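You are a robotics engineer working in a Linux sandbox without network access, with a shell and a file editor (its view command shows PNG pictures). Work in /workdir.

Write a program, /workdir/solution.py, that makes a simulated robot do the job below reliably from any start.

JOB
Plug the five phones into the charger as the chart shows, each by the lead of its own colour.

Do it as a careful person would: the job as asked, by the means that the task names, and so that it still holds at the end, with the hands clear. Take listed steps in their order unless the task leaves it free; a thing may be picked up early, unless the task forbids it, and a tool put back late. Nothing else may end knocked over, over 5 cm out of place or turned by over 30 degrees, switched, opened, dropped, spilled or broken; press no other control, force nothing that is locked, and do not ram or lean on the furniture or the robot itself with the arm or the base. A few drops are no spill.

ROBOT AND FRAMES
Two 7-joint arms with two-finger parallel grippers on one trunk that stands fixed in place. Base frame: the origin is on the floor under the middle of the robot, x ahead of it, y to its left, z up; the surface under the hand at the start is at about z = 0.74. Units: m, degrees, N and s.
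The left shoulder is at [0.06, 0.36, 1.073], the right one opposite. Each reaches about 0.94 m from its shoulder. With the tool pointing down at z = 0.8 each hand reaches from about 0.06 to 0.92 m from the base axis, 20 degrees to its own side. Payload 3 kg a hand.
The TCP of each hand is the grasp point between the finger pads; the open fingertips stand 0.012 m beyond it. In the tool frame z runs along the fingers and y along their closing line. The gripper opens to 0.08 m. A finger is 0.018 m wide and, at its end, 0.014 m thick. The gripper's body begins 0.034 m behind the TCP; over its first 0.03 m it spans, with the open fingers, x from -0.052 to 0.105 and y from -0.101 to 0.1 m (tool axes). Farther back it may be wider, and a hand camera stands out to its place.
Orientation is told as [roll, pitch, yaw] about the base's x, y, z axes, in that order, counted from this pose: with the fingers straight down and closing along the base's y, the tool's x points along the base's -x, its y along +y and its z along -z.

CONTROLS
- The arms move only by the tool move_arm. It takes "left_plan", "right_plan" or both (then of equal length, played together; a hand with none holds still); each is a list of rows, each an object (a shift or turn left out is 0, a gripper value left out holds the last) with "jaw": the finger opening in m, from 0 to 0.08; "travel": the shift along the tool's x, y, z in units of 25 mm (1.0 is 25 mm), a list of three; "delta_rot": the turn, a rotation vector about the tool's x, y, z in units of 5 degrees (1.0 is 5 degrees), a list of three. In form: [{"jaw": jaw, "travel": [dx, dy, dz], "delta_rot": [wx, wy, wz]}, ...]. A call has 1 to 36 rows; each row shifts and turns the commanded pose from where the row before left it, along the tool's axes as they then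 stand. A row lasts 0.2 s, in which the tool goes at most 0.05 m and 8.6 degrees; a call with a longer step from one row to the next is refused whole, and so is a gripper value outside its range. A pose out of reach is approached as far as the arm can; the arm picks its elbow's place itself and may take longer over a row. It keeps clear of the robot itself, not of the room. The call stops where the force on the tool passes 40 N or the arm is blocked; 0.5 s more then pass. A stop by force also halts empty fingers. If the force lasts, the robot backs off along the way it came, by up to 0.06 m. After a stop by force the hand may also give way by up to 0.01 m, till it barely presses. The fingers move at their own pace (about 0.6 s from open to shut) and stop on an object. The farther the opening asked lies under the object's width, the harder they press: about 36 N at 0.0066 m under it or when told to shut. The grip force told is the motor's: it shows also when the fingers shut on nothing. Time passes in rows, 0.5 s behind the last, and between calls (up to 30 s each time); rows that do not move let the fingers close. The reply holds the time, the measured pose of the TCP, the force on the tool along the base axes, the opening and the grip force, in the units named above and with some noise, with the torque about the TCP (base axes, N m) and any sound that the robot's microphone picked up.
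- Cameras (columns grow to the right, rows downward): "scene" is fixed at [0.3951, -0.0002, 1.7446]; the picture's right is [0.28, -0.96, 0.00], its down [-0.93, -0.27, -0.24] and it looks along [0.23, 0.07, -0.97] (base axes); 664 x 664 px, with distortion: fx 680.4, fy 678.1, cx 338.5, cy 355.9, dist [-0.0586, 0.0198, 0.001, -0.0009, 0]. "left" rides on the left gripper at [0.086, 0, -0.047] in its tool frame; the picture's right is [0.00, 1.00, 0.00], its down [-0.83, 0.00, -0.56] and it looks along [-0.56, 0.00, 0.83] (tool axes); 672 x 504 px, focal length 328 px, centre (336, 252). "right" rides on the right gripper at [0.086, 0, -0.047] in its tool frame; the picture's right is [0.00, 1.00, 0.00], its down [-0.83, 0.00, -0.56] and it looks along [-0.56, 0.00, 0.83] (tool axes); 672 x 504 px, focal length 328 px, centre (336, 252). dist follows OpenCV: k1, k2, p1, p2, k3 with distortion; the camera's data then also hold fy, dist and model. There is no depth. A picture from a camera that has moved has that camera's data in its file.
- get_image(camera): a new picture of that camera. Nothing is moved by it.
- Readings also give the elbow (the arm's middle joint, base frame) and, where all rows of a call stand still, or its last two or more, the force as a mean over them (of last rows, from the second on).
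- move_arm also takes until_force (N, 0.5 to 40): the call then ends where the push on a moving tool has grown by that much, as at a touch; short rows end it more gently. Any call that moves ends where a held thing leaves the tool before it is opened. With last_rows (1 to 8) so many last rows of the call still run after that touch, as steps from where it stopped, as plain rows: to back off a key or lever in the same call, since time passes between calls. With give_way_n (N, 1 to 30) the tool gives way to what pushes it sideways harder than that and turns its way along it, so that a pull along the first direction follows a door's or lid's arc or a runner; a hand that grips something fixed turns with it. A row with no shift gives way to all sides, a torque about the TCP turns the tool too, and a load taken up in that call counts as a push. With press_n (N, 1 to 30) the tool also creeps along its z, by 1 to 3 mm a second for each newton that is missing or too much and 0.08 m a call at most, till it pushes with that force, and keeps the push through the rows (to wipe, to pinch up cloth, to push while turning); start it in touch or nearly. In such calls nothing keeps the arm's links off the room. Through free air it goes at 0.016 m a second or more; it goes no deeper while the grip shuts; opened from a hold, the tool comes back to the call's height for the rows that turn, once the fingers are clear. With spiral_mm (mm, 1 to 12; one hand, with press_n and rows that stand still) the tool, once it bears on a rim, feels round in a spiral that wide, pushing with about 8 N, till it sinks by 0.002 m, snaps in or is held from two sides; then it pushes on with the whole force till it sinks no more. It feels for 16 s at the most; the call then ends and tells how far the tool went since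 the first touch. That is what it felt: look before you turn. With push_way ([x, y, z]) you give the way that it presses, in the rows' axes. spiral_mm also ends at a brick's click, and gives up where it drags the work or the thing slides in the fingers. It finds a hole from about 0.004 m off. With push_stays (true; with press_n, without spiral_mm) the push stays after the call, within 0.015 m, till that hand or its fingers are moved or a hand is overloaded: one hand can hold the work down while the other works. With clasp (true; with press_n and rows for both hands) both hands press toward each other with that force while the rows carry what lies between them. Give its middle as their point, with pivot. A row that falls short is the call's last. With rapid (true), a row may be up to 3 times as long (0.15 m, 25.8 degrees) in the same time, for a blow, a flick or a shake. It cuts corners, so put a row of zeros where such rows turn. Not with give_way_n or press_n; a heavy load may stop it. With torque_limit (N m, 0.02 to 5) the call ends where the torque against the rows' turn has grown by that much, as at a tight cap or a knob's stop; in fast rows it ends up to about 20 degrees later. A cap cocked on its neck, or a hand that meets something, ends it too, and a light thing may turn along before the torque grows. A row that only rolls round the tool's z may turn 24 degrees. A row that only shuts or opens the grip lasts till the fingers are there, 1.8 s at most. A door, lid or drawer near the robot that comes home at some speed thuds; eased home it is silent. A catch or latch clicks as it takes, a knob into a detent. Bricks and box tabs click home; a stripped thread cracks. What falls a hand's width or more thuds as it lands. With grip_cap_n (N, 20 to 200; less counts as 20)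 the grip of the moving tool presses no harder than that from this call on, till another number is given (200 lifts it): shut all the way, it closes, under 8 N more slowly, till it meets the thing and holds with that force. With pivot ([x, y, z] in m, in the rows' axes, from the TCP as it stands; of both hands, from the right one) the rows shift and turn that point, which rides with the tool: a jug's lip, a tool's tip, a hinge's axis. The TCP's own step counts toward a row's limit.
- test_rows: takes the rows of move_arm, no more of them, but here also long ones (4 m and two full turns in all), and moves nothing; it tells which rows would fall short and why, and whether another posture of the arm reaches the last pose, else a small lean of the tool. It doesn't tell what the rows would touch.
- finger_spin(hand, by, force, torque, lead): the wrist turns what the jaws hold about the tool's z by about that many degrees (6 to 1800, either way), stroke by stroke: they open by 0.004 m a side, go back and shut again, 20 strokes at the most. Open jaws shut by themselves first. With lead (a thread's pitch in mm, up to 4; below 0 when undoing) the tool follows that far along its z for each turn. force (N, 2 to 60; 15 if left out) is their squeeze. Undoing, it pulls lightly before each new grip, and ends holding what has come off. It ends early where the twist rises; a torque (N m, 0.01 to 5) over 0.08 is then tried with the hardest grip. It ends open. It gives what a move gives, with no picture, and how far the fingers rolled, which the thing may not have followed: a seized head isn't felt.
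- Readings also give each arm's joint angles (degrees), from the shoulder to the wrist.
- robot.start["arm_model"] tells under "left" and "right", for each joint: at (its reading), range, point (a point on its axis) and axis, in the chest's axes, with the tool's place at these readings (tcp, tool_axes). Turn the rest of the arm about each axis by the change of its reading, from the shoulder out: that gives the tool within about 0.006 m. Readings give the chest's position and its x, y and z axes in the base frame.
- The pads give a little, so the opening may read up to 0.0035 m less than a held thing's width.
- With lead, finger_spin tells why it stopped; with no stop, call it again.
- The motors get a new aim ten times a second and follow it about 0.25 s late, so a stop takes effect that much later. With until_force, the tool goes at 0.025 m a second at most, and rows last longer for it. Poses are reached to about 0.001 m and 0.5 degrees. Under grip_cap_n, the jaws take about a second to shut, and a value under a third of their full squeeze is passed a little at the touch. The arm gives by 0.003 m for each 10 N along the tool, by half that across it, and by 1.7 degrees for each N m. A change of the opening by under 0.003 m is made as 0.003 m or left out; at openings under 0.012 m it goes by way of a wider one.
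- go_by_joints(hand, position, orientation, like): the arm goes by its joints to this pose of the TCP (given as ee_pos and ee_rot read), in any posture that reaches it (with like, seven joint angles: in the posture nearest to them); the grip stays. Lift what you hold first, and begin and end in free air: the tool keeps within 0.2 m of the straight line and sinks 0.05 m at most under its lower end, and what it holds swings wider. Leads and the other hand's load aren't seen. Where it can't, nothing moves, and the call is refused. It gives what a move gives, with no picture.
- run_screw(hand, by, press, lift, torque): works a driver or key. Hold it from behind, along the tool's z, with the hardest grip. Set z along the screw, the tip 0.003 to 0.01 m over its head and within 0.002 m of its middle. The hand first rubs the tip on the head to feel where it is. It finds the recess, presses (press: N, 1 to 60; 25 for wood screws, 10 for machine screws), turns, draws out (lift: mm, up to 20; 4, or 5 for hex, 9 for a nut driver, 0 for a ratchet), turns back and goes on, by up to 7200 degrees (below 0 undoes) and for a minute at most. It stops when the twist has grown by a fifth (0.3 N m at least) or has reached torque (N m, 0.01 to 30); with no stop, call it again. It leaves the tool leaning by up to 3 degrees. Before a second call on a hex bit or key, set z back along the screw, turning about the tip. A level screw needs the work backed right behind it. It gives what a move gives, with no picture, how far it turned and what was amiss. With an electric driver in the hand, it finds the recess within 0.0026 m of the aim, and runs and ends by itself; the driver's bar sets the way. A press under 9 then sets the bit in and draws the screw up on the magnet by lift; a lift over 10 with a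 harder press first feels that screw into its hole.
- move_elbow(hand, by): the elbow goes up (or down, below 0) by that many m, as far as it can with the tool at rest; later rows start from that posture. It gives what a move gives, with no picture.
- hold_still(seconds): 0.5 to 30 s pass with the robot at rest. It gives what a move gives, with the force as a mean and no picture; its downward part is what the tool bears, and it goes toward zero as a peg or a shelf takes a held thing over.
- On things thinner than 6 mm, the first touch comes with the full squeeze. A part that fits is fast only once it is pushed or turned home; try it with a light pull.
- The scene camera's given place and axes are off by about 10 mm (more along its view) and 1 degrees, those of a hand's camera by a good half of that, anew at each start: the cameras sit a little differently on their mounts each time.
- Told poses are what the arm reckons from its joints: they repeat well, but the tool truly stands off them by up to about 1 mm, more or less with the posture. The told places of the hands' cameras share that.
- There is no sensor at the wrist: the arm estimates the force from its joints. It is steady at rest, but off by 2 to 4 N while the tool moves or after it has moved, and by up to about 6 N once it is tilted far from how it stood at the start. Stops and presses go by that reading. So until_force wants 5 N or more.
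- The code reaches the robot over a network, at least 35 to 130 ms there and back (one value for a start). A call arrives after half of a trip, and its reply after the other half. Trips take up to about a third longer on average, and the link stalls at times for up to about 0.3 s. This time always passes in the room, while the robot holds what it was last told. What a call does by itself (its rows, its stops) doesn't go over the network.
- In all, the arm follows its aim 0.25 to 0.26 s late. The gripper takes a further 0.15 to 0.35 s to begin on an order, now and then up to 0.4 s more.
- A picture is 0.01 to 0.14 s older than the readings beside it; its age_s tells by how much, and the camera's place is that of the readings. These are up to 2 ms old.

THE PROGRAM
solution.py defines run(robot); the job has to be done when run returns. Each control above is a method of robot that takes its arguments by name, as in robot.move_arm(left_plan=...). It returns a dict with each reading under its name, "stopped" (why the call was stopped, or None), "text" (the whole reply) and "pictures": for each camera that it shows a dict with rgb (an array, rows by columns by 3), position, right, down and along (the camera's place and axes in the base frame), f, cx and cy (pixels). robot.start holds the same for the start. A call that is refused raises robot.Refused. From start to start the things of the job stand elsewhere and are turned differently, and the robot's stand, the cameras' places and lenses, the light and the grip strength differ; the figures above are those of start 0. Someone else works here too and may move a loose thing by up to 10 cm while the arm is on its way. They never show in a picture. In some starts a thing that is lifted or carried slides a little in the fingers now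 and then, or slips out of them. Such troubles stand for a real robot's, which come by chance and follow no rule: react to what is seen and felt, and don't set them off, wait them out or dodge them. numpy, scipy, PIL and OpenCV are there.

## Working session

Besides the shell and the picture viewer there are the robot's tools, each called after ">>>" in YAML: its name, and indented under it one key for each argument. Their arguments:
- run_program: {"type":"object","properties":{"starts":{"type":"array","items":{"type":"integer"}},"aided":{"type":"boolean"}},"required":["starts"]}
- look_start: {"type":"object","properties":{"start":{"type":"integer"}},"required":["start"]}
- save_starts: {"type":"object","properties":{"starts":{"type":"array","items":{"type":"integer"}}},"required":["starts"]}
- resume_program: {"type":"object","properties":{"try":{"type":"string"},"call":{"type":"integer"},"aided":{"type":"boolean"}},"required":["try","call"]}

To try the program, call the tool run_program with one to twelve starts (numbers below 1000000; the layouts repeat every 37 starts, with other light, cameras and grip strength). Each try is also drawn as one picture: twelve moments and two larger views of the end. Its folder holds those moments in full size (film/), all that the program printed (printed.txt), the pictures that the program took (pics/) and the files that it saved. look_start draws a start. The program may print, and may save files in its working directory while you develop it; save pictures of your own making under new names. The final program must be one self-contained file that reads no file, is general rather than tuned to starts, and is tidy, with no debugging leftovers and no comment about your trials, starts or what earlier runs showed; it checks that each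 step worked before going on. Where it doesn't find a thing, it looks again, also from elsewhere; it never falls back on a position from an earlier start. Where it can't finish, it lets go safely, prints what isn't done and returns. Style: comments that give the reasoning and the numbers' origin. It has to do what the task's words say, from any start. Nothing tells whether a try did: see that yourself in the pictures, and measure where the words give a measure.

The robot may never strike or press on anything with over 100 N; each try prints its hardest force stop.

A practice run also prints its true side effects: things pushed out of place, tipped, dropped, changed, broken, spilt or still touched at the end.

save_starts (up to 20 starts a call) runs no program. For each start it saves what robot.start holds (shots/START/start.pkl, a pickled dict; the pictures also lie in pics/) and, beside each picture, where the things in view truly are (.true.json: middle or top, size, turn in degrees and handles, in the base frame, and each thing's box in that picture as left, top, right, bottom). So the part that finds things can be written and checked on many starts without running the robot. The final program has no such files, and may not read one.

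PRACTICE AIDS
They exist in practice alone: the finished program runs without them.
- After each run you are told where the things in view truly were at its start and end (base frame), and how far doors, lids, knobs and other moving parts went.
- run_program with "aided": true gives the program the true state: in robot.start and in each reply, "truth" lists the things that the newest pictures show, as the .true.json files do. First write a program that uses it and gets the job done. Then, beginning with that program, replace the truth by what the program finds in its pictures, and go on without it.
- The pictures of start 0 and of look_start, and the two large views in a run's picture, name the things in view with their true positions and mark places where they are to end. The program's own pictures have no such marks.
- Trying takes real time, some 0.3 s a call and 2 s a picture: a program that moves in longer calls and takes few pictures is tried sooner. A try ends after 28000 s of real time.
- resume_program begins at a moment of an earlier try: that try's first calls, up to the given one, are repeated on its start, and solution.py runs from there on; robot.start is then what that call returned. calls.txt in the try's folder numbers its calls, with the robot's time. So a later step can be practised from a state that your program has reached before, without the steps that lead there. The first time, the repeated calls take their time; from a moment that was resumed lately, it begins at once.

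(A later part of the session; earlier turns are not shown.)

View /workdir/v/m0.jpg

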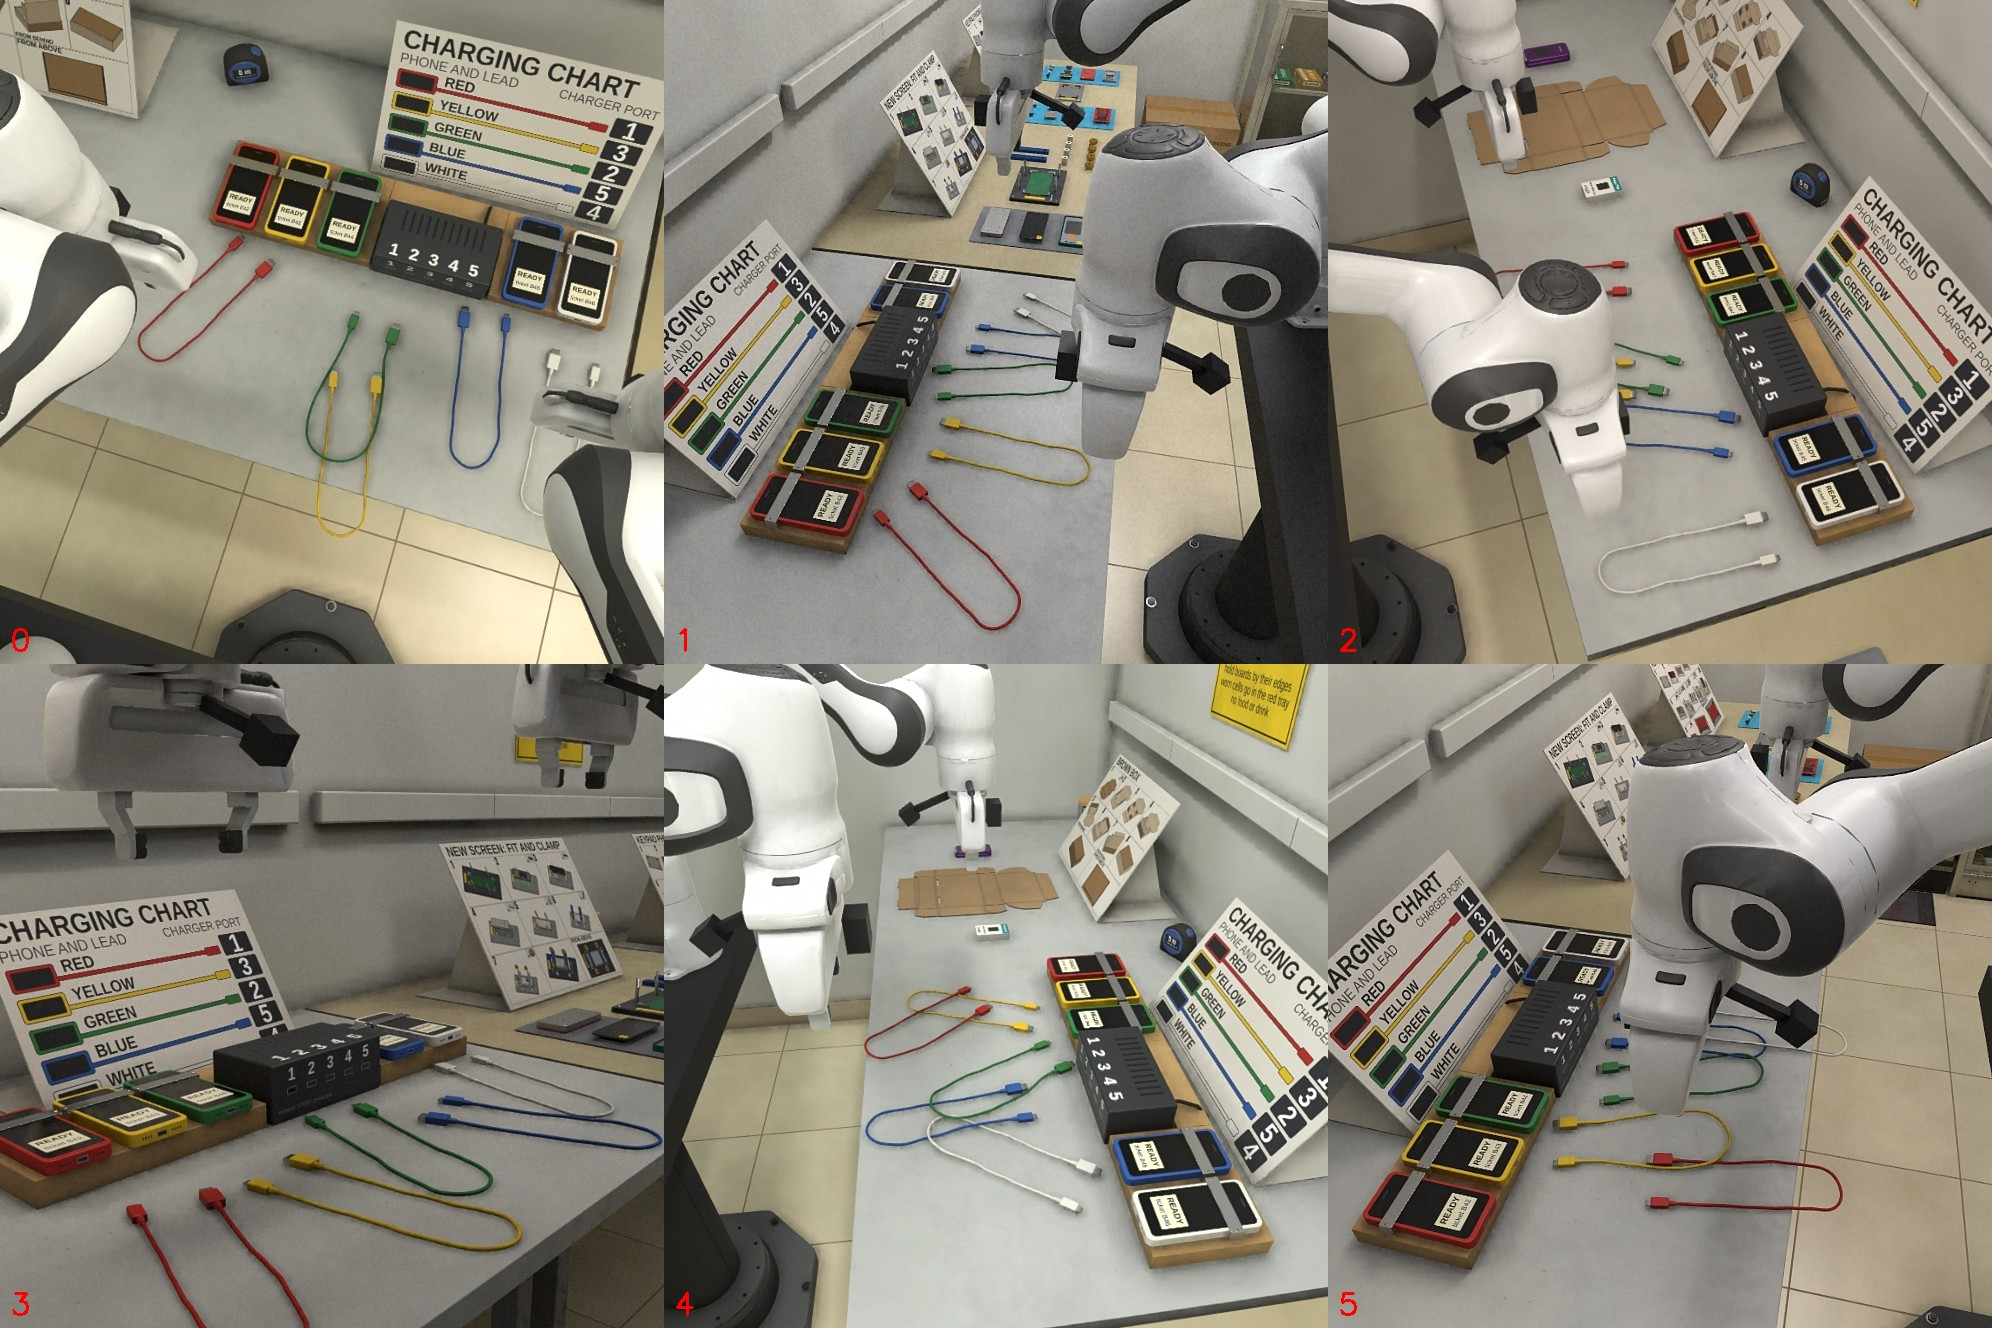

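View /workdir/v/m6.jpg

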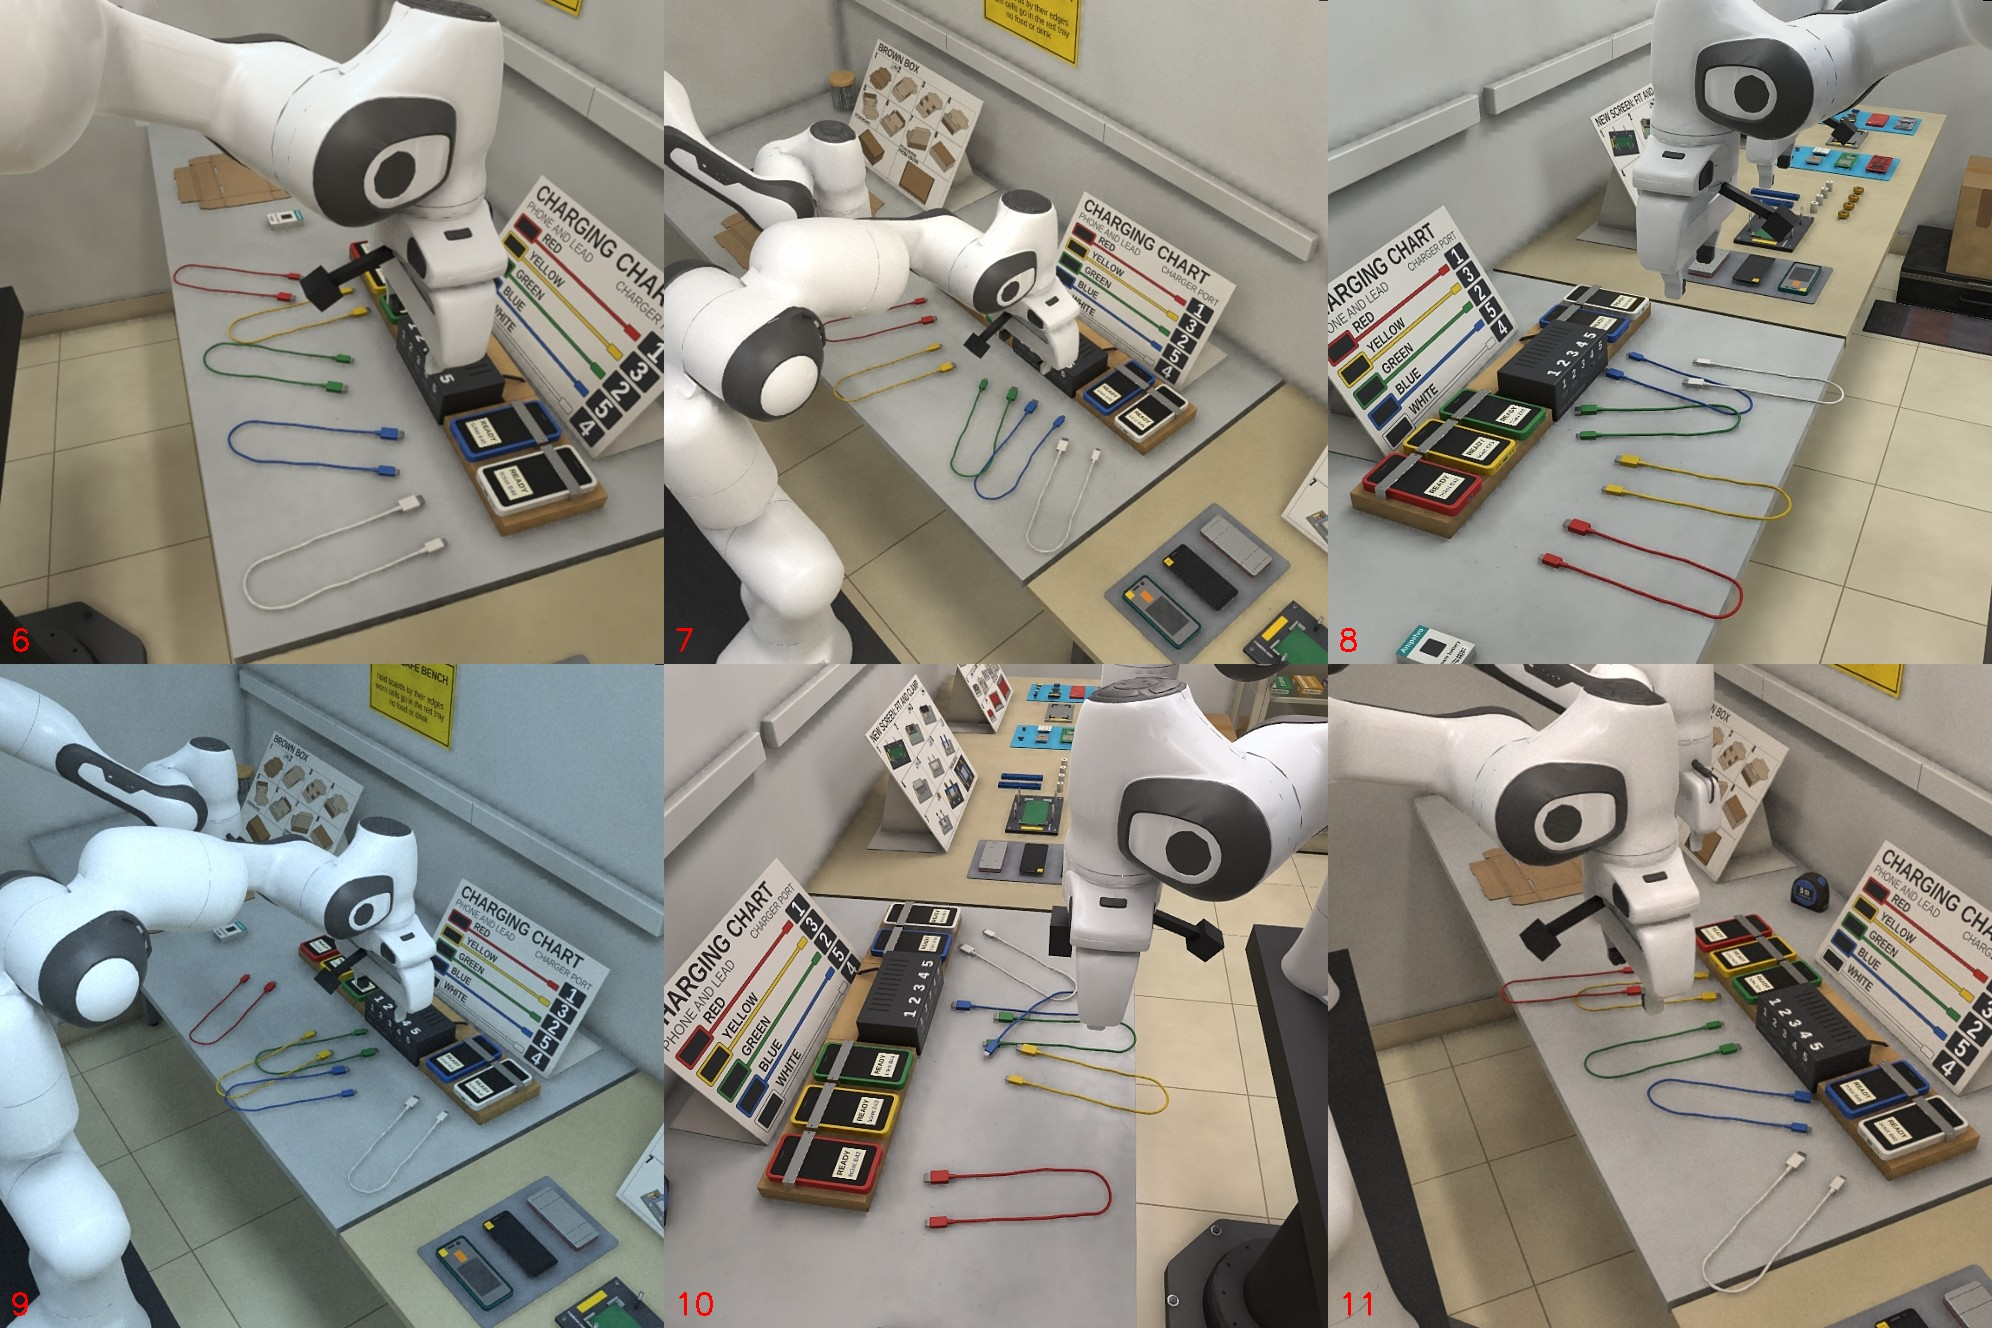

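```bash
cd /workdir; python3 -c "
import cv2,numpy as np
ss=list(range(12,37))
for k in (0,13):
    ims=[]
    for s in ss[k:k+13]:
        im=cv2.imread(f'shots/{s}/pics/000_scene.png'); cv2.putText(im,str(s),(10,650),0,1,(0,0,255),2)
        ims.append(cv2.resize(im,(480,480),interpolation=cv2.INTER_AREA))
    while len(ims)%4: ims.append(np.zeros((480,480,3),np.uint8))
    cv2.imwrite(f'v/n{k}.jpg',np.vstack([np.hstack(ims[i:i+4]) for i in range(0,len(ims),4)]),[1,90])
"
python3 -c "
import pickle,json,numpy as np
for s in range(37):
    d=pickle.load(open(f'shots/{s}/start.pkl','rb'))
    t=json.load(open(f'shots/{s}/pics/000_scene.true.json'))['things']
    p=[x for x in t if 'plug' in x['name']]
    c=np.array([x['centre'] for x in p])
    print(s,d['left_ee_pos'],d['right_ee_pos'],d['left_ee_rot'],d['chest position'],d['pictures']['left']['f'],len(p),c.min(0),c.max(0),[int(x['yaw']+90) for x in p[::2]],set(x['tilt'] for x in p), set(x['name'] for x in t if 'plug' not in x['name'] and 'lead' not in x['name']))
"
```

```text
0 [0.5786, 0.3117, 1.0891] [0.5661, -0.2402, 1.014] [0.0, 0.0, -0.1] [0.0002, 0.0, 1.0731] 327.5 10 [ 0.601 -0.284  0.744] [0.77  0.3   0.744] [-27, 10, -4, 9, -1] {90} {'phone body'}
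1 [0.4426, 0.2695, 1.0091] [0.6224, -0.1745, 1.0749] [0.0, 0.0, 0.0] [-0.0001, -0.0, 1.073] 327.5 10 [ 0.589 -0.252  0.744] [0.713 0.288 0.745] [-35, -4, 16, 0, -26] {90} {'boxed battery'}
2 [0.5135, 0.1953, 1.0695] [0.4958, -0.3053, 1.0081] [0.0, 0.0, 0.0] [-0.0001, -0.0002, 1.0728] 327.5 10 [ 0.61  -0.38   0.744] [0.748 0.215 0.744] [-13, -17, -37, -29, -4] {90} {'phone body'}
3 [0.578, 0.266, 1.0439] [0.496, -0.1753, 1.0979] [0.0, 0.0, 0.0] [-0.0, 0.0002, 1.0729] 327.5 10 [ 0.567 -0.262  0.744] [0.669 0.301 0.744] [-22, 9, -15, 19, -12] {90} {'boxed battery'}
4 [0.6425, 0.1817, 1.0033] [0.4621, -0.2556, 1.0411] [0.0, -0.1, 0.0] [-0.0, 0.0001, 1.0731] 327.5 10 [ 0.625 -0.337  0.744] [0.765 0.153 0.745] [33, -25, 23, 4, -36] {88, 90, 87} {'boxed battery'}
5 [0.5695, 0.1379, 1.0083] [0.5418, -0.3692, 1.0442] [0.0, 0.1, 0.1] [0.0001, 0.0, 1.0731] 327.5 10 [ 0.608 -0.249  0.744] [0.76  0.117 0.745] [12, 19, 22, 5, 3] {90} {'phone body'}
6 [0.4643, 0.3117, 1.1117] [0.6851, -0.1357, 1.0282] [0.0, -0.1, -0.1] [-0.0, 0.0, 1.073] 327.5 10 [ 0.644 -0.219  0.744] [0.759 0.363 0.744] [-28, 5, -28, -24, 6] {90} {'phone screen'}
7 [0.4788, 0.0776, 1.0087] [0.5478, -0.3045, 1.0499] [0.0, 0.1, 0.0] [-0.0, 0.0001, 1.0729] 327.5 10 [ 0.604 -0.373  0.744] [0.683 0.174 0.744] [-22, -15, 32, 13, 29] {90} {'boxed battery'}
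8 [0.5431, 0.2495, 1.0824] [0.5589, -0.1402, 1.0703] [0.0, 0.0, 0.0] [0.0, 0.0, 1.073] 327.5 10 [ 0.638 -0.105  0.744] [0.765 0.388 0.745] [-2, 6, 26, -10, 7] {88, 90} set()
9 [0.5975, 0.25, 1.0173] [0.5982, -0.2735, 1.0812] [0.0, 0.0, 0.1] [0.0, -0.0002, 1.0728] 327.5 10 [ 0.637 -0.277  0.744] [0.756 0.289 0.745] [29, 6, -16, -19, 22] {90, 87} {'boxed battery'}
10 [0.4812, 0.0674, 1.0453] [0.4614, -0.2561, 1.112] [0.0, -0.1, 0.1] [0.0, 0.0, 1.073] 327.5 10 [ 0.57  -0.391  0.744] [0.713 0.204 0.75 ] [12, -10, 7, 64, -33] {90, 84} set()
11 [0.6801, 0.1532, 1.0235] [0.4229, -0.2954, 1.105] [0.0, 0.0, 0.2] [-0.0002, 0.0001, 1.0731] 327.5 10 [ 0.596 -0.358  0.744] [0.721 0.211 0.745] [-15, -15, -5, -36, 27] {90} {'boxed battery'}
12 [0.556, 0.2629, 1.1101] [0.572, -0.2558, 1.0924] [0.0, 0.0, 0.0] [-0.0001, 0.0001, 1.0731] 327.5 10 [ 0.543 -0.166  0.744] [0.662 0.333 0.744] [23, 14, 10, 12, 8] {90} {'phone screen'}
13 [0.4085, 0.0415, 1.1032] [0.513, -0.2979, 1.0655] [0.0, 0.0, 0.0] [0.0001, 0.0, 1.073] 327.5 10 [ 0.563 -0.325  0.744] [0.722 0.18  0.744] [-2, 34, 29, -7, -19] {90, 91} set()
14 [0.5728, 0.2854, 1.0652] [0.4715, -0.2395, 1.0592] [0.0, 0.0, 0.0] [-0.0001, -0.0001, 1.0732] 327.5 10 [ 0.628 -0.297  0.744] [0.717 0.304 0.745] [19, -38, -24, 0, 20] {90, 87} {'boxed battery'}
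15 [0.5271, 0.1512, 1.0994] [0.5343, -0.4026, 1.0381] [0.0, 0.0, 0.1] [-0.0002, -0.0, 1.0729] 327.5 10 [ 0.629 -0.403  0.744] [0.766 0.203 0.745] [27, -6, 15, 27, 19] {88, 90} {'phone body'}
16 [0.5743, 0.1706, 1.0101] [0.4785, -0.2453, 1.007] [-0.1, -0.1, 0.1] [-0.0002, -0.0001, 1.0731] 327.5 10 [ 0.494 -0.309  0.744] [0.668 0.185 0.744] [-17, -27, -26, -8, -21] {88, 90} {'boxed battery'}
17 [0.506, 0.1032, 1.082] [0.5531, -0.3133, 1.014] [0.0, 0.0, 0.0] [-0.0, 0.0, 1.0732] 327.5 10 [ 0.611 -0.337  0.744] [0.763 0.175 0.744] [-36, -24, 18, 15, -15] {89, 90} {'phone body'}
18 [0.4547, 0.2568, 1.0794] [0.5409, -0.1906, 1.0935] [0.0, 0.0, 0.1] [0.0001, 0.0002, 1.0729] 327.5 10 [ 0.621 -0.277  0.744] [0.74  0.298 0.745] [17, 33, -36, -35, 6] {90, 87} set()
19 [0.5538, 0.269, 1.0738] [0.5191, -0.229, 1.0559] [0.1, 0.1, 0.1] [-0.0, 0.0, 1.0731] 327.5 10 [ 0.548 -0.241  0.744] [0.653 0.286 0.745] [-31, -33, 11, 37, -8] {90, 87} {'boxed battery'}
20 [0.5448, 0.2487, 1.0668] [0.6621, -0.2148, 1.0419] [0.0, 0.0, 0.0] [-0.0001, 0.0001, 1.073] 327.5 10 [ 0.55  -0.226  0.744] [0.72  0.28  0.745] [34, -9, -15, 28, -5] {90, 87} {'phone screen'}
21 [0.5449, 0.3181, 1.0385] [0.6231, -0.1853, 1.0773] [0.0, 0.0, 0.0] [-0.0001, 0.0, 1.073] 327.5 10 [ 0.585 -0.258  0.744] [0.722 0.34  0.744] [-2, -3, -38, 22, -15] {90} {'boxed battery'}
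22 [0.6112, 0.1382, 1.0385] [0.4152, -0.3086, 1.1067] [0.0, 0.0, 0.0] [-0.0002, -0.0001, 1.0729] 327.5 10 [ 0.645 -0.399  0.744] [0.772 0.166 0.744] [-5, 10, -28, 18, -17] {90} {'boxed battery'}
23 [0.4076, 0.0539, 1.0767] [0.5336, -0.3266, 1.0709] [-0.1, -0.1, 0.1] [0.0, -0.0001, 1.0731] 327.5 10 [ 0.529 -0.403  0.744] [0.657 0.161 0.745] [-24, 7, 35, 11, 22] {90, 87} set()
24 [0.6533, 0.2369, 1.1013] [0.5984, -0.3244, 1.0677] [0.0, 0.1, 0.1] [0.0, -0.0, 1.073] 327.5 10 [ 0.577 -0.202  0.744] [0.737 0.243 0.744] [6, -31, 13, -23, 19] {90} {'phone body'}
25 [0.5925, 0.1715, 1.0123] [0.5255, -0.3456, 1.0687] [0.0, 0.0, 0.0] [-0.0001, -0.0002, 1.0729] 327.5 10 [ 0.605 -0.351  0.744] [0.687 0.256 0.744] [18, 32, -1, -6, -22] {90} {'boxed battery'}
26 [0.5367, 0.2135, 1.0963] [0.6253, -0.166, 1.0475] [0.0, 0.0, 0.0] [-0.0, 0.0, 1.0729] 327.5 10 [ 0.515 -0.184  0.744] [0.655 0.221 0.745] [0, 25, -21, -29, -17] {90, 87} {'charging chart'}
27 [0.5019, 0.2137, 1.0041] [0.5987, -0.2137, 1.0593] [0.0, 0.0, 0.1] [0.0, -0.0002, 1.0728] 327.5 10 [ 0.632 -0.236  0.744] [0.724 0.257 0.744] [-37, -34, -19, -24, -6] {90} {'boxed battery'}
28 [0.5871, 0.1266, 1.1079] [0.4373, -0.2719, 1.0592] [-0.1, 0.0, 0.1] [-0.0001, -0.0001, 1.073] 327.5 10 [ 0.564 -0.354  0.744] [0.644 0.19  0.744] [26, -1, 26, 6, 15] {90} set()
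29 [0.5416, 0.128, 1.0294] [0.4649, -0.251, 1.0889] [0.0, 0.0, 0.0] [0.0002, 0.0001, 1.073] 327.5 10 [ 0.682 -0.398  0.744] [0.755 0.182 0.745] [4, 16, 11, 27, 2] {90} {'boxed battery'}
30 [0.6279, 0.2557, 1.014] [0.4609, -0.2552, 1.027] [0.0, 0.0, 0.0] [0.0001, 0.0001, 1.0731] 327.5 10 [ 0.554 -0.269  0.744] [0.7   0.31  0.745] [-25, -5, -1, 22, -13] {88, 90} {'boxed battery'}
31 [0.5019, 0.2286, 1.076] [0.4671, -0.2215, 1.1089] [0.0, 0.0, 0.0] [0.0001, 0.0, 1.073] 327.5 10 [ 0.666 -0.281  0.744] [0.75  0.27  0.744] [-17, 3, 5, 7, 14] {90} {'boxed battery'}
32 [0.5513, 0.2655, 1.0331] [0.5871, -0.1918, 1.0035] [0.0, 0.0, 0.0] [-0.0, 0.0001, 1.0731] 327.5 10 [ 0.646 -0.207  0.744] [0.74  0.34  0.744] [-25, -15, 37, -3, 1] {90} {'phone body'}
33 [0.4408, 0.2904, 1.0718] [0.5309, -0.1772, 1.0997] [0.0, 0.1, -0.1] [0.0001, 0.0002, 1.073] 327.5 10 [ 0.61  -0.112  0.744] [0.72  0.347 0.744] [-31, -21, -15, 20, 7] {90} set()
34 [0.5318, 0.2484, 1.1125] [0.547, -0.2214, 1.0332] [0.0, 0.0, 0.1] [-0.0, -0.0, 1.0731] 327.5 10 [ 0.634 -0.206  0.744] [0.771 0.319 0.744] [25, -31, -17, -39, 3] {88, 90} set()
35 [0.5028, 0.1425, 1.1062] [0.5074, -0.2363, 1.0139] [0.0, 0.0, 0.0] [-0.0001, 0.0001, 1.0731] 327.5 10 [ 0.638 -0.333  0.744] [0.733 0.176 0.745] [-30, -5, -36, -28, -26] {88, 90} {'phone body'}
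36 [0.557, 0.1228, 1.0376] [0.5284, -0.3319, 1.0322] [0.0, 0.0, 0.0] [0.0001, -0.0001, 1.0729] 327.5 10 [ 0.619 -0.423  0.744] [0.705 0.199 0.744] [-4, 17, -18, 28, 28] {90} {'boxed battery'}
```

View /workdir/v/n0.jpg

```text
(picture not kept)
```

View /workdir/v/n13.jpg

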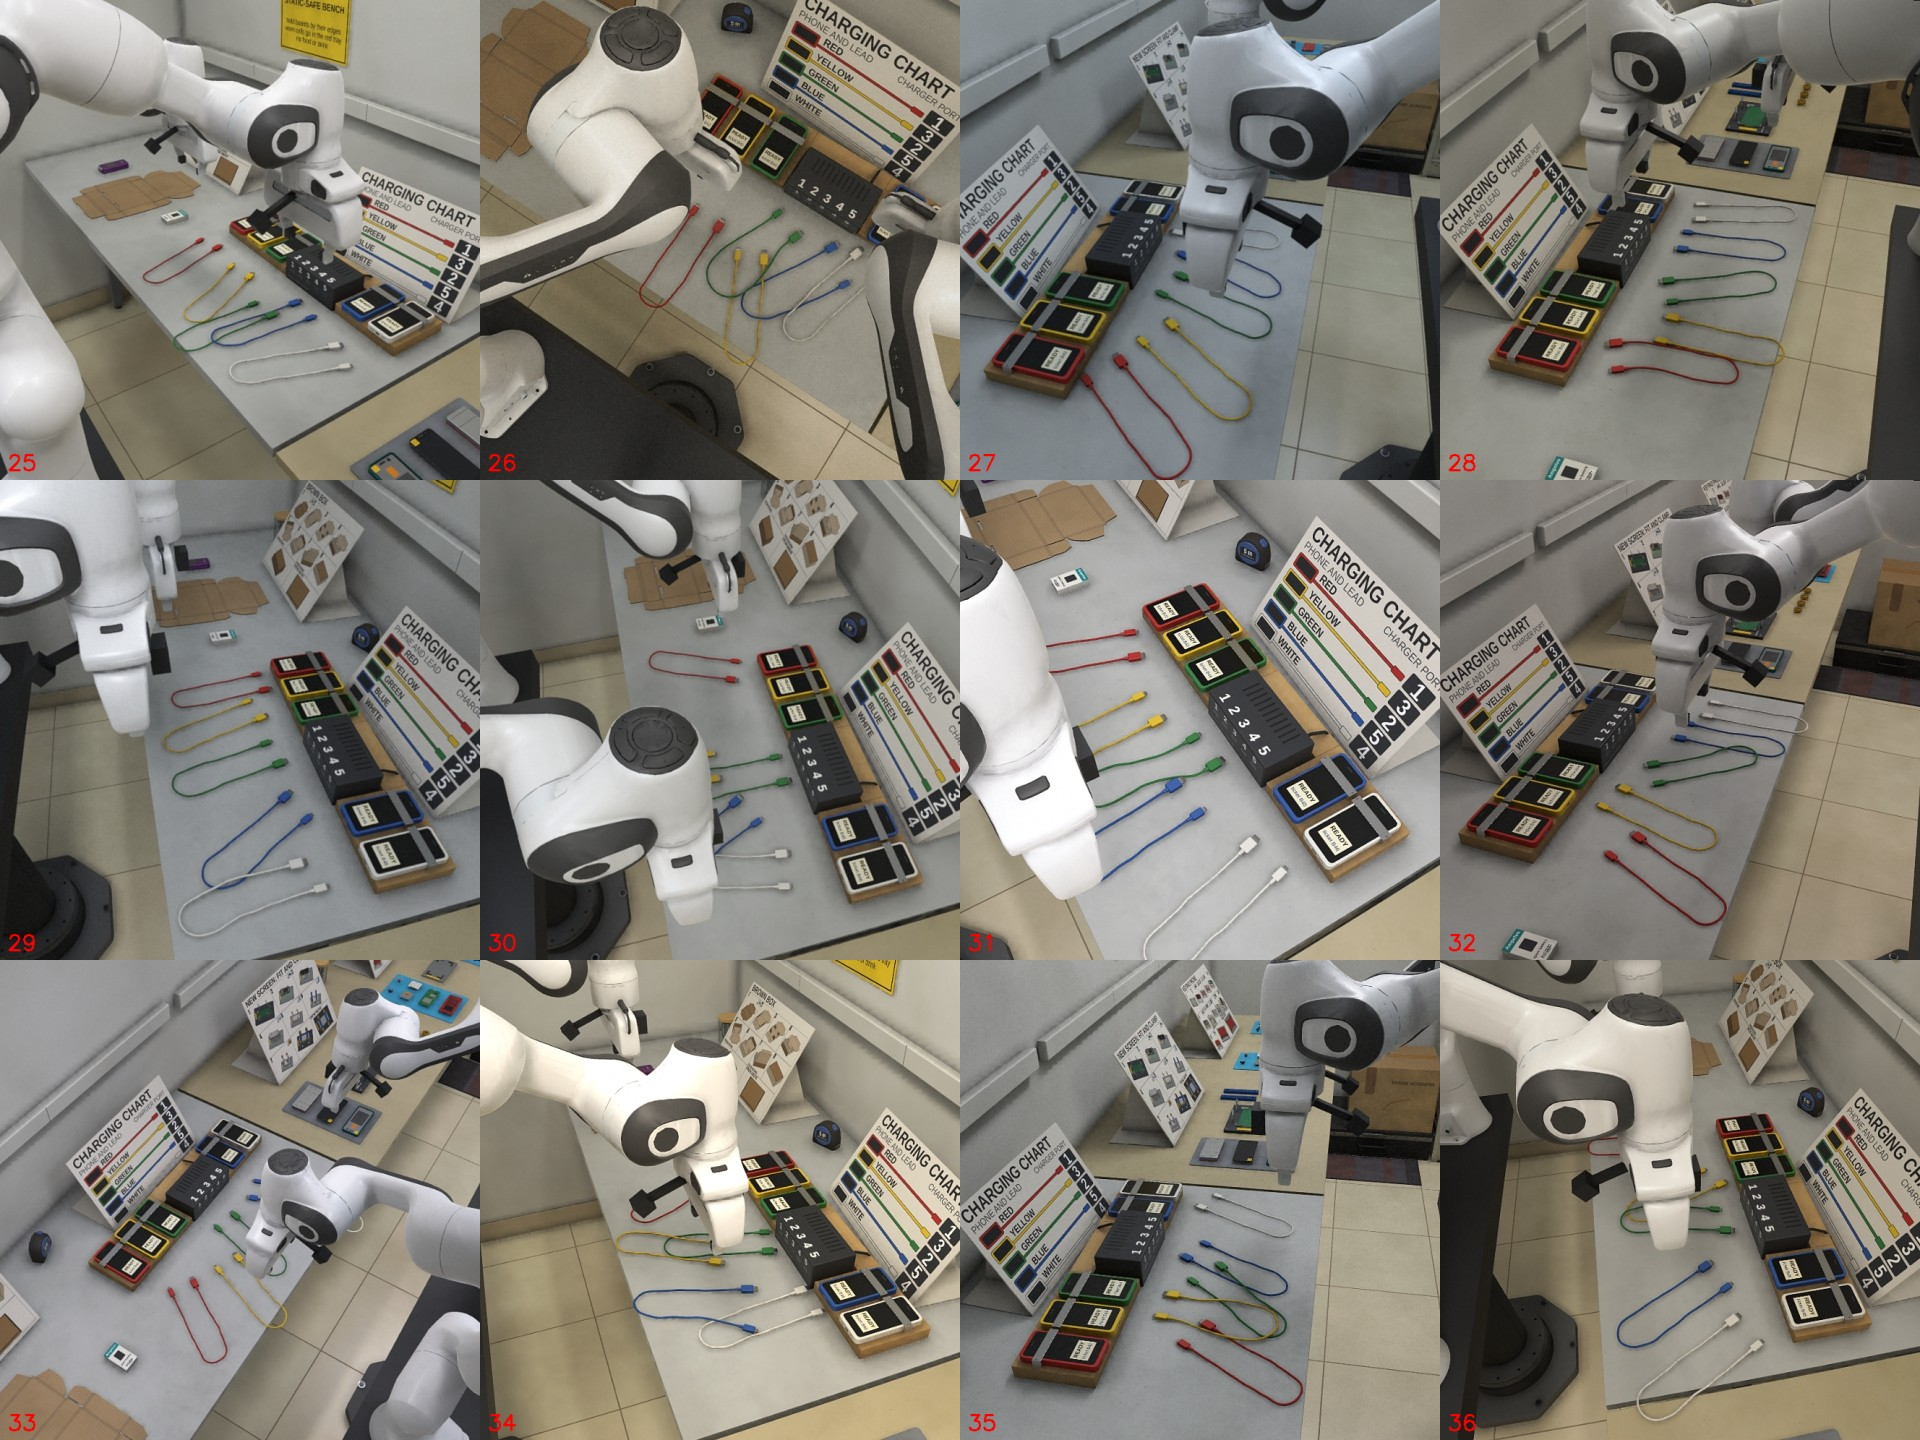

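```bash
cd /workdir; mkdir -p dev; cat > dev/base.py <<'EOF'
import numpy as np, cv2, pickle, os, time
from scipy.spatial.transform import Rotation as Rot
DOWN=np.diag([-1.,1.,-1.])
def ori(roll=0,pitch=0,yaw=0):
    return Rot.from_euler('xyz',[roll,pitch,yaw],degrees=True).as_matrix()@DOWN
class Rig:
    def __init__(s,robot):
        s.r=robot; s.last=robot.start; s.n=0; s.log=[]
        s.cmd={h:s.pose(h) for h in ('left','right')}
    def pose(s,h):
        return np.array(s.last[h+'_ee_pos']),ori(*s.last[h+'_ee_rot'])
    def rows(s,h,p,R,step=0.04,rot=7,jaw=None,start=None):
        p0,R0=start or s.pose(h)
        rv=Rot.from_matrix(R0.T@R).as_rotvec()
        n=int(max(1,np.ceil(np.linalg.norm(p-p0)/step),np.ceil(np.degrees(np.linalg.norm(rv))/rot)))
        out=[]
        for i in range(n):
            Ri=R0@Rot.from_rotvec(rv*i/n).as_matrix()
            row={'travel':(Ri.T@(p-p0)/n/0.025).tolist(),'delta_rot':(np.degrees(rv)/n/5).tolist()}
            if jaw is not None: row['jaw']=jaw
            out.append(row)
        return out
    def go(s,h,p,R,step=0.04,rot=7,jaw=None,say=True,**kw):
        rows=s.rows(h,np.array(p,float),R,step,rot,jaw)
        for i in range(0,len(rows),36):
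            s.last=s.r.move_arm(**{h+'_plan':rows[i:i+36]},**kw)
        if say: s.say(h,p)
        return s.last
    def say(s,h,p=None):
        l=s.last
        print(h,'want',None if p is None else np.round(p,4),'at',l[h+'_ee_pos'],l[h+'_ee_rot'],'F',l[h+'_wrist_force'],'gap',l[h+'_finger_gap'],l[h+'_grasp_force'],'stop',l['stopped'],'pics',list(l.get('pictures',{})))
    def jaw(s,h,j,**kw):
        s.last=s.r.move_arm(**{h+'_plan':[{'jaw':j}]},**kw); s.say(h); return s.last
    def pic(s,cam,tag=''):
        r=s.r.get_image(camera=cam); s.log.append((tag,cam,r,{k:v for k,v in s.last.items() if k!='pictures'}))
        return r['pictures'][cam]
    def dump(s,name='log.pkl'):
        pickle.dump(s.log,open(name,'wb'))
EOF
cat > dev/e1.py <<'EOF'
def run(robot):
    print(os.getcwd(), os.listdir('.'))
    g=Rig(robot)
    h='right'
    t=time.time()
    r=g.go(h,[0.70,-0.1,0.92],ori()); print(r['text']); print(time.time()-t)
    g.pic(h); print(g.log[-1][2]['text'], list(g.log[-1][2]))
    g.go(h,[0.74,0.0,0.86],ori()); g.pic(h)
    g.go(h,[0.76,0.0,0.80],ori()); g.pic(h)
    g.go(h,[0.76,0.04,0.80],ori()); g.pic(h)
    g.go(h,[0.76,-0.04,0.80],ori()); g.pic(h)
    g.go(h,[0.76,-0.15,0.80],ori()); g.pic(h)
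    g.go(h,[0.76,-0.20,0.80],ori()); g.pic(h)
    g.jaw(h,0.017); g.pic(h)
    g.jaw(h,0.0); g.pic(h)
    g.jaw(h,0.08)
    g.go(h,[0.78,-0.1,0.86],ori(0,-20,0)); g.pic(h)
    g.go(h,[0.78,0.0,0.92],ori(0,-35,0)); g.pic(h)
    g.go(h,[0.70,-0.1,0.90],ori(0,20,0)); g.pic(h)
    g.dump()
EOF
cat dev/base.py dev/e1.py > solution.py
```

```text
(no output)
```

>>> run_program:
  starts: [0]
  aided: true

```text
start 0: the program ran to its end; ended at 22 s after 25 calls; force stops 0; side effects: none; picture: runs/003_start0/film.png
truly, at the start (base frame, m): red charging lead middle [0.638, 0.331, 0.742]; red small plug middle [0.77, 0.3, 0.744], turned -117.0 degrees; red large plug middle [0.741, 0.242, 0.744], turned -117.0 degrees; yellow charging lead middle [0.477, 0.034, 0.741]; yellow small plug middle [0.601, 0.089, 0.744], turned -80.0 degrees; yellow large plug middle [0.613, 0.026, 0.744], turned -80.0 degrees; green charging lead middle [0.567, 0.058, 0.744]; green small plug middle [0.698, 0.086, 0.744], turned -94.0 degrees; green large plug middle [0.694, 0.022, 0.744], turned -94.0 degrees; blue charging lead middle [0.625, -0.126, 0.742]; blue small plug middle [0.76, -0.138, 0.744], turned -81.0 degrees; blue large plug middle [0.751, -0.074, 0.744], turned -81.0 degrees; white charging lead middle [0.591, -0.25, 0.742]; white small plug middle [0.722, -0.284, 0.744], turned -91.0 degrees; white large plug middle [0.724, -0.22, 0.744], turned -91.0 degrees; phone body middle [0.577, -0.518, 0.748], turned -90.0 degrees
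truly, at the end (base frame, m): red charging lead middle [0.638, 0.331, 0.742]; red small plug middle [0.77, 0.3, 0.744], turned -117.0 degrees; red large plug middle [0.741, 0.242, 0.744], turned -117.0 degrees; yellow charging lead middle [0.477, 0.034, 0.741]; yellow small plug middle [0.601, 0.089, 0.744], turned -80.0 degrees; yellow large plug middle [0.613, 0.026, 0.744], turned -80.0 degrees; green charging lead middle [0.567, 0.058, 0.744]; green small plug middle [0.698, 0.086, 0.744], turned -94.0 degrees; green large plug middle [0.694, 0.022, 0.744], turned -94.0 degrees; blue charging lead middle [0.625, -0.126, 0.742]; blue small plug middle [0.76, -0.138, 0.744], turned -81.0 degrees; blue large plug middle [0.751, -0.074, 0.744], turned -81.0 degrees; white charging lead middle [0.591, -0.25, 0.742]; white small plug middle [0.722, -0.284, 0.744], turned -91.0 degrees; white large plug middle [0.724, -0.22, 0.744], turned -91.0 degrees; charging chart middle [1.033, -0.067, 0.847], turned -89.0 degrees
/workdir/runs/003_start0 ['.link', 'solution.py', 'printed.txt', 'pics']
right want [ 0.7  -0.1   0.92] at [0.7002, -0.1009, 0.9206] [0.0, 0.1, 0.0] F [1.1, 0.2, -0.3] gap 0.08 0.0 stop None pics []
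clock: 2.6
left_ee_pos: [0.5787, 0.3116, 1.089]
left_ee_rot: [0.0, 0.0, -0.1]
left_wrist_force: [-0.2, -1.2, -0.4]
left_ft_torque: [0.23, -0.1, -0.06]
left_finger_gap: 0.08
left_grasp_force: 0.1
left_joint angles: [2.0, -5.3, 3.3, 122.1, 0.3, 63.3, 4.9]
left_elbow: [0.1119, 0.354, 1.3951]
right_ee_pos: [0.7002, -0.1009, 0.9206]
right_ee_rot: [0.0, 0.1, 0.0]
right_wrist_force: [1.1, 0.2, -0.3]
right_ft_torque: [0.07, 0.08, 0.0]
right_finger_gap: 0.08
right_grasp_force: 0.0
right_joint angles: [16.1, 34.1, 7.0, 92.4, -4.8, 53.8, 24.8]
right_elbow: [0.2929, -0.2821, 1.2891]
right joints allow a turn about the tool's z of: [120.0, -260.0]
chest position: [0.0002, 0.0, 1.0731]
chest axes: [[1.0, 0.0, 0.0], [0.0, 1.0, 0.0], [0.0, 0.0, 1.0]]
1.8913872241973877
taken ['stopped', 'text', 'taken', 'truth', 'pictures']
right want [0.74 0.   0.86] at [0.74, -0.0, 0.8602] [0.0, -0.1, -0.1] F [0.4, 0.2, 1.3] gap 0.08 0.0 stop None pics []
right want [0.76 0.   0.8 ] at [0.7598, -0.0001, 0.7995] [0.0, -0.1, 0.0] F [-0.1, -0.3, -1.4] gap 0.08 0.0 stop None pics []
right want [0.76 0.04 0.8 ] at [0.7596, 0.0374, 0.8008] [0.0, -0.1, -0.1] F [0.8, -1.7, 0.2] gap 0.08 0.1 stop None pics []
right want [ 0.76 -0.04  0.8 ] at [0.76, -0.0396, 0.7993] [0.2, -0.1, 0.0] F [1.3, 1.1, -0.6] gap 0.08 0.0 stop None pics []
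right want [ 0.76 -0.15  0.8 ] at [0.7596, -0.1502, 0.8013] [0.1, 0.2, 0.2] F [-0.1, -0.2, 0.7] gap 0.08 0.2 stop None pics []
right want [ 0.76 -0.2   0.8 ] at [0.7613, -0.2003, 0.7997] [0.0, 0.2, 0.2] F [0.7, -0.7, 1.9] gap 0.08 0.0 stop None pics []
right want None at [0.7606, -0.2, 0.8001] [-0.4, 0.1, 0.1] F [0.8, -1.5, 0.4] gap 0.0175 0.1 stop None pics []
right want None at [0.7606, -0.2, 0.8] [-0.4, 0.1, 0.1] F [1.1, -1.7, 0.6] gap 0.0 25.5 stop None pics []
right want None at [0.7606, -0.2, 0.8] [-0.4, 0.1, 0.1] F [1.0, -1.7, 0.6] gap 0.0796 0.0 stop None pics []
right want [ 0.78 -0.1   0.86] at [0.7799, -0.1001, 0.8597] [-0.1, -20.1, -0.3] F [0.7, 0.5, 1.1] gap 0.0796 0.1 stop None pics []
right want [0.78 0.   0.92] at [0.7798, -0.0003, 0.9201] [0.0, -34.7, 0.0] F [1.0, 0.7, 1.3] gap 0.0796 0.1 stop None pics []
right want [ 0.7 -0.1  0.9] at [0.7005, -0.1009, 0.8988] [0.4, 19.8, 0.3] F [1.2, -2.4, 0.3] gap 0.0796 0.0 stop None pics []
```

```bash
cd /workdir; ls runs/003_start0 runs/003_start0/pics; cat runs/003_start0/calls.txt | head; cat > dev/mont.py <<'EOF'
import sys,cv2,numpy as np
def mont(ims,cols,out,scale=1):
    ims=[cv2.resize(i,None,fx=scale,fy=scale,interpolation=cv2.INTER_AREA if scale<1 else cv2.INTER_CUBIC) if scale!=1 else i for i in ims]
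    H=max(i.shape[0] for i in ims);W=max(i.shape[1] for i in ims)
    ims=[cv2.copyMakeBorder(i,0,H-i.shape[0],0,W-i.shape[1],0) for i in ims]
    while len(ims)%cols: ims.append(np.zeros_like(ims[0]))
    cv2.imwrite(out,np.vstack([np.hstack(ims[i:i+cols]) for i in range(0,len(ims),cols)]))
if __name__=='__main__':
    mont([cv2.imread(f) for f in sys.argv[4:]],int(sys.argv[2]),sys.argv[1],float(sys.argv[3]))
EOF
python3 dev/mont.py v/a.png 3 1 $(ls runs/003_start0/pics/*right.png | tail -12)
```

```text
runs/003_start0:
calls.txt
film
film.png
log.pkl
pics
printed.txt
solution.py

runs/003_start0/pics:
000_left.json
000_left.png
000_right.json
000_right.png
000_scene.json
000_scene.png
002_right.json
002_right.png
004_right.json
004_right.png
007_right.json
007_right.png
009_right.json
009_right.png
011_right.json
011_right.png
013_right.json
013_right.png
016_right.json
016_right.png
018_right.json
018_right.png
020_right.json
020_right.png
024_right.json
024_right.png
026_right.json
026_right.png
028_right.json
028_right.png
1 2.6 s move_arm
2 2.7 s get_image
3 4.9 s move_arm
4 5.0 s get_image
5 6.2 s move_arm
6 6.3 s get_image
7 7.4 s move_arm
8 7.5 s get_image
9 8.8 s move_arm
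10 8.9 s get_image
```

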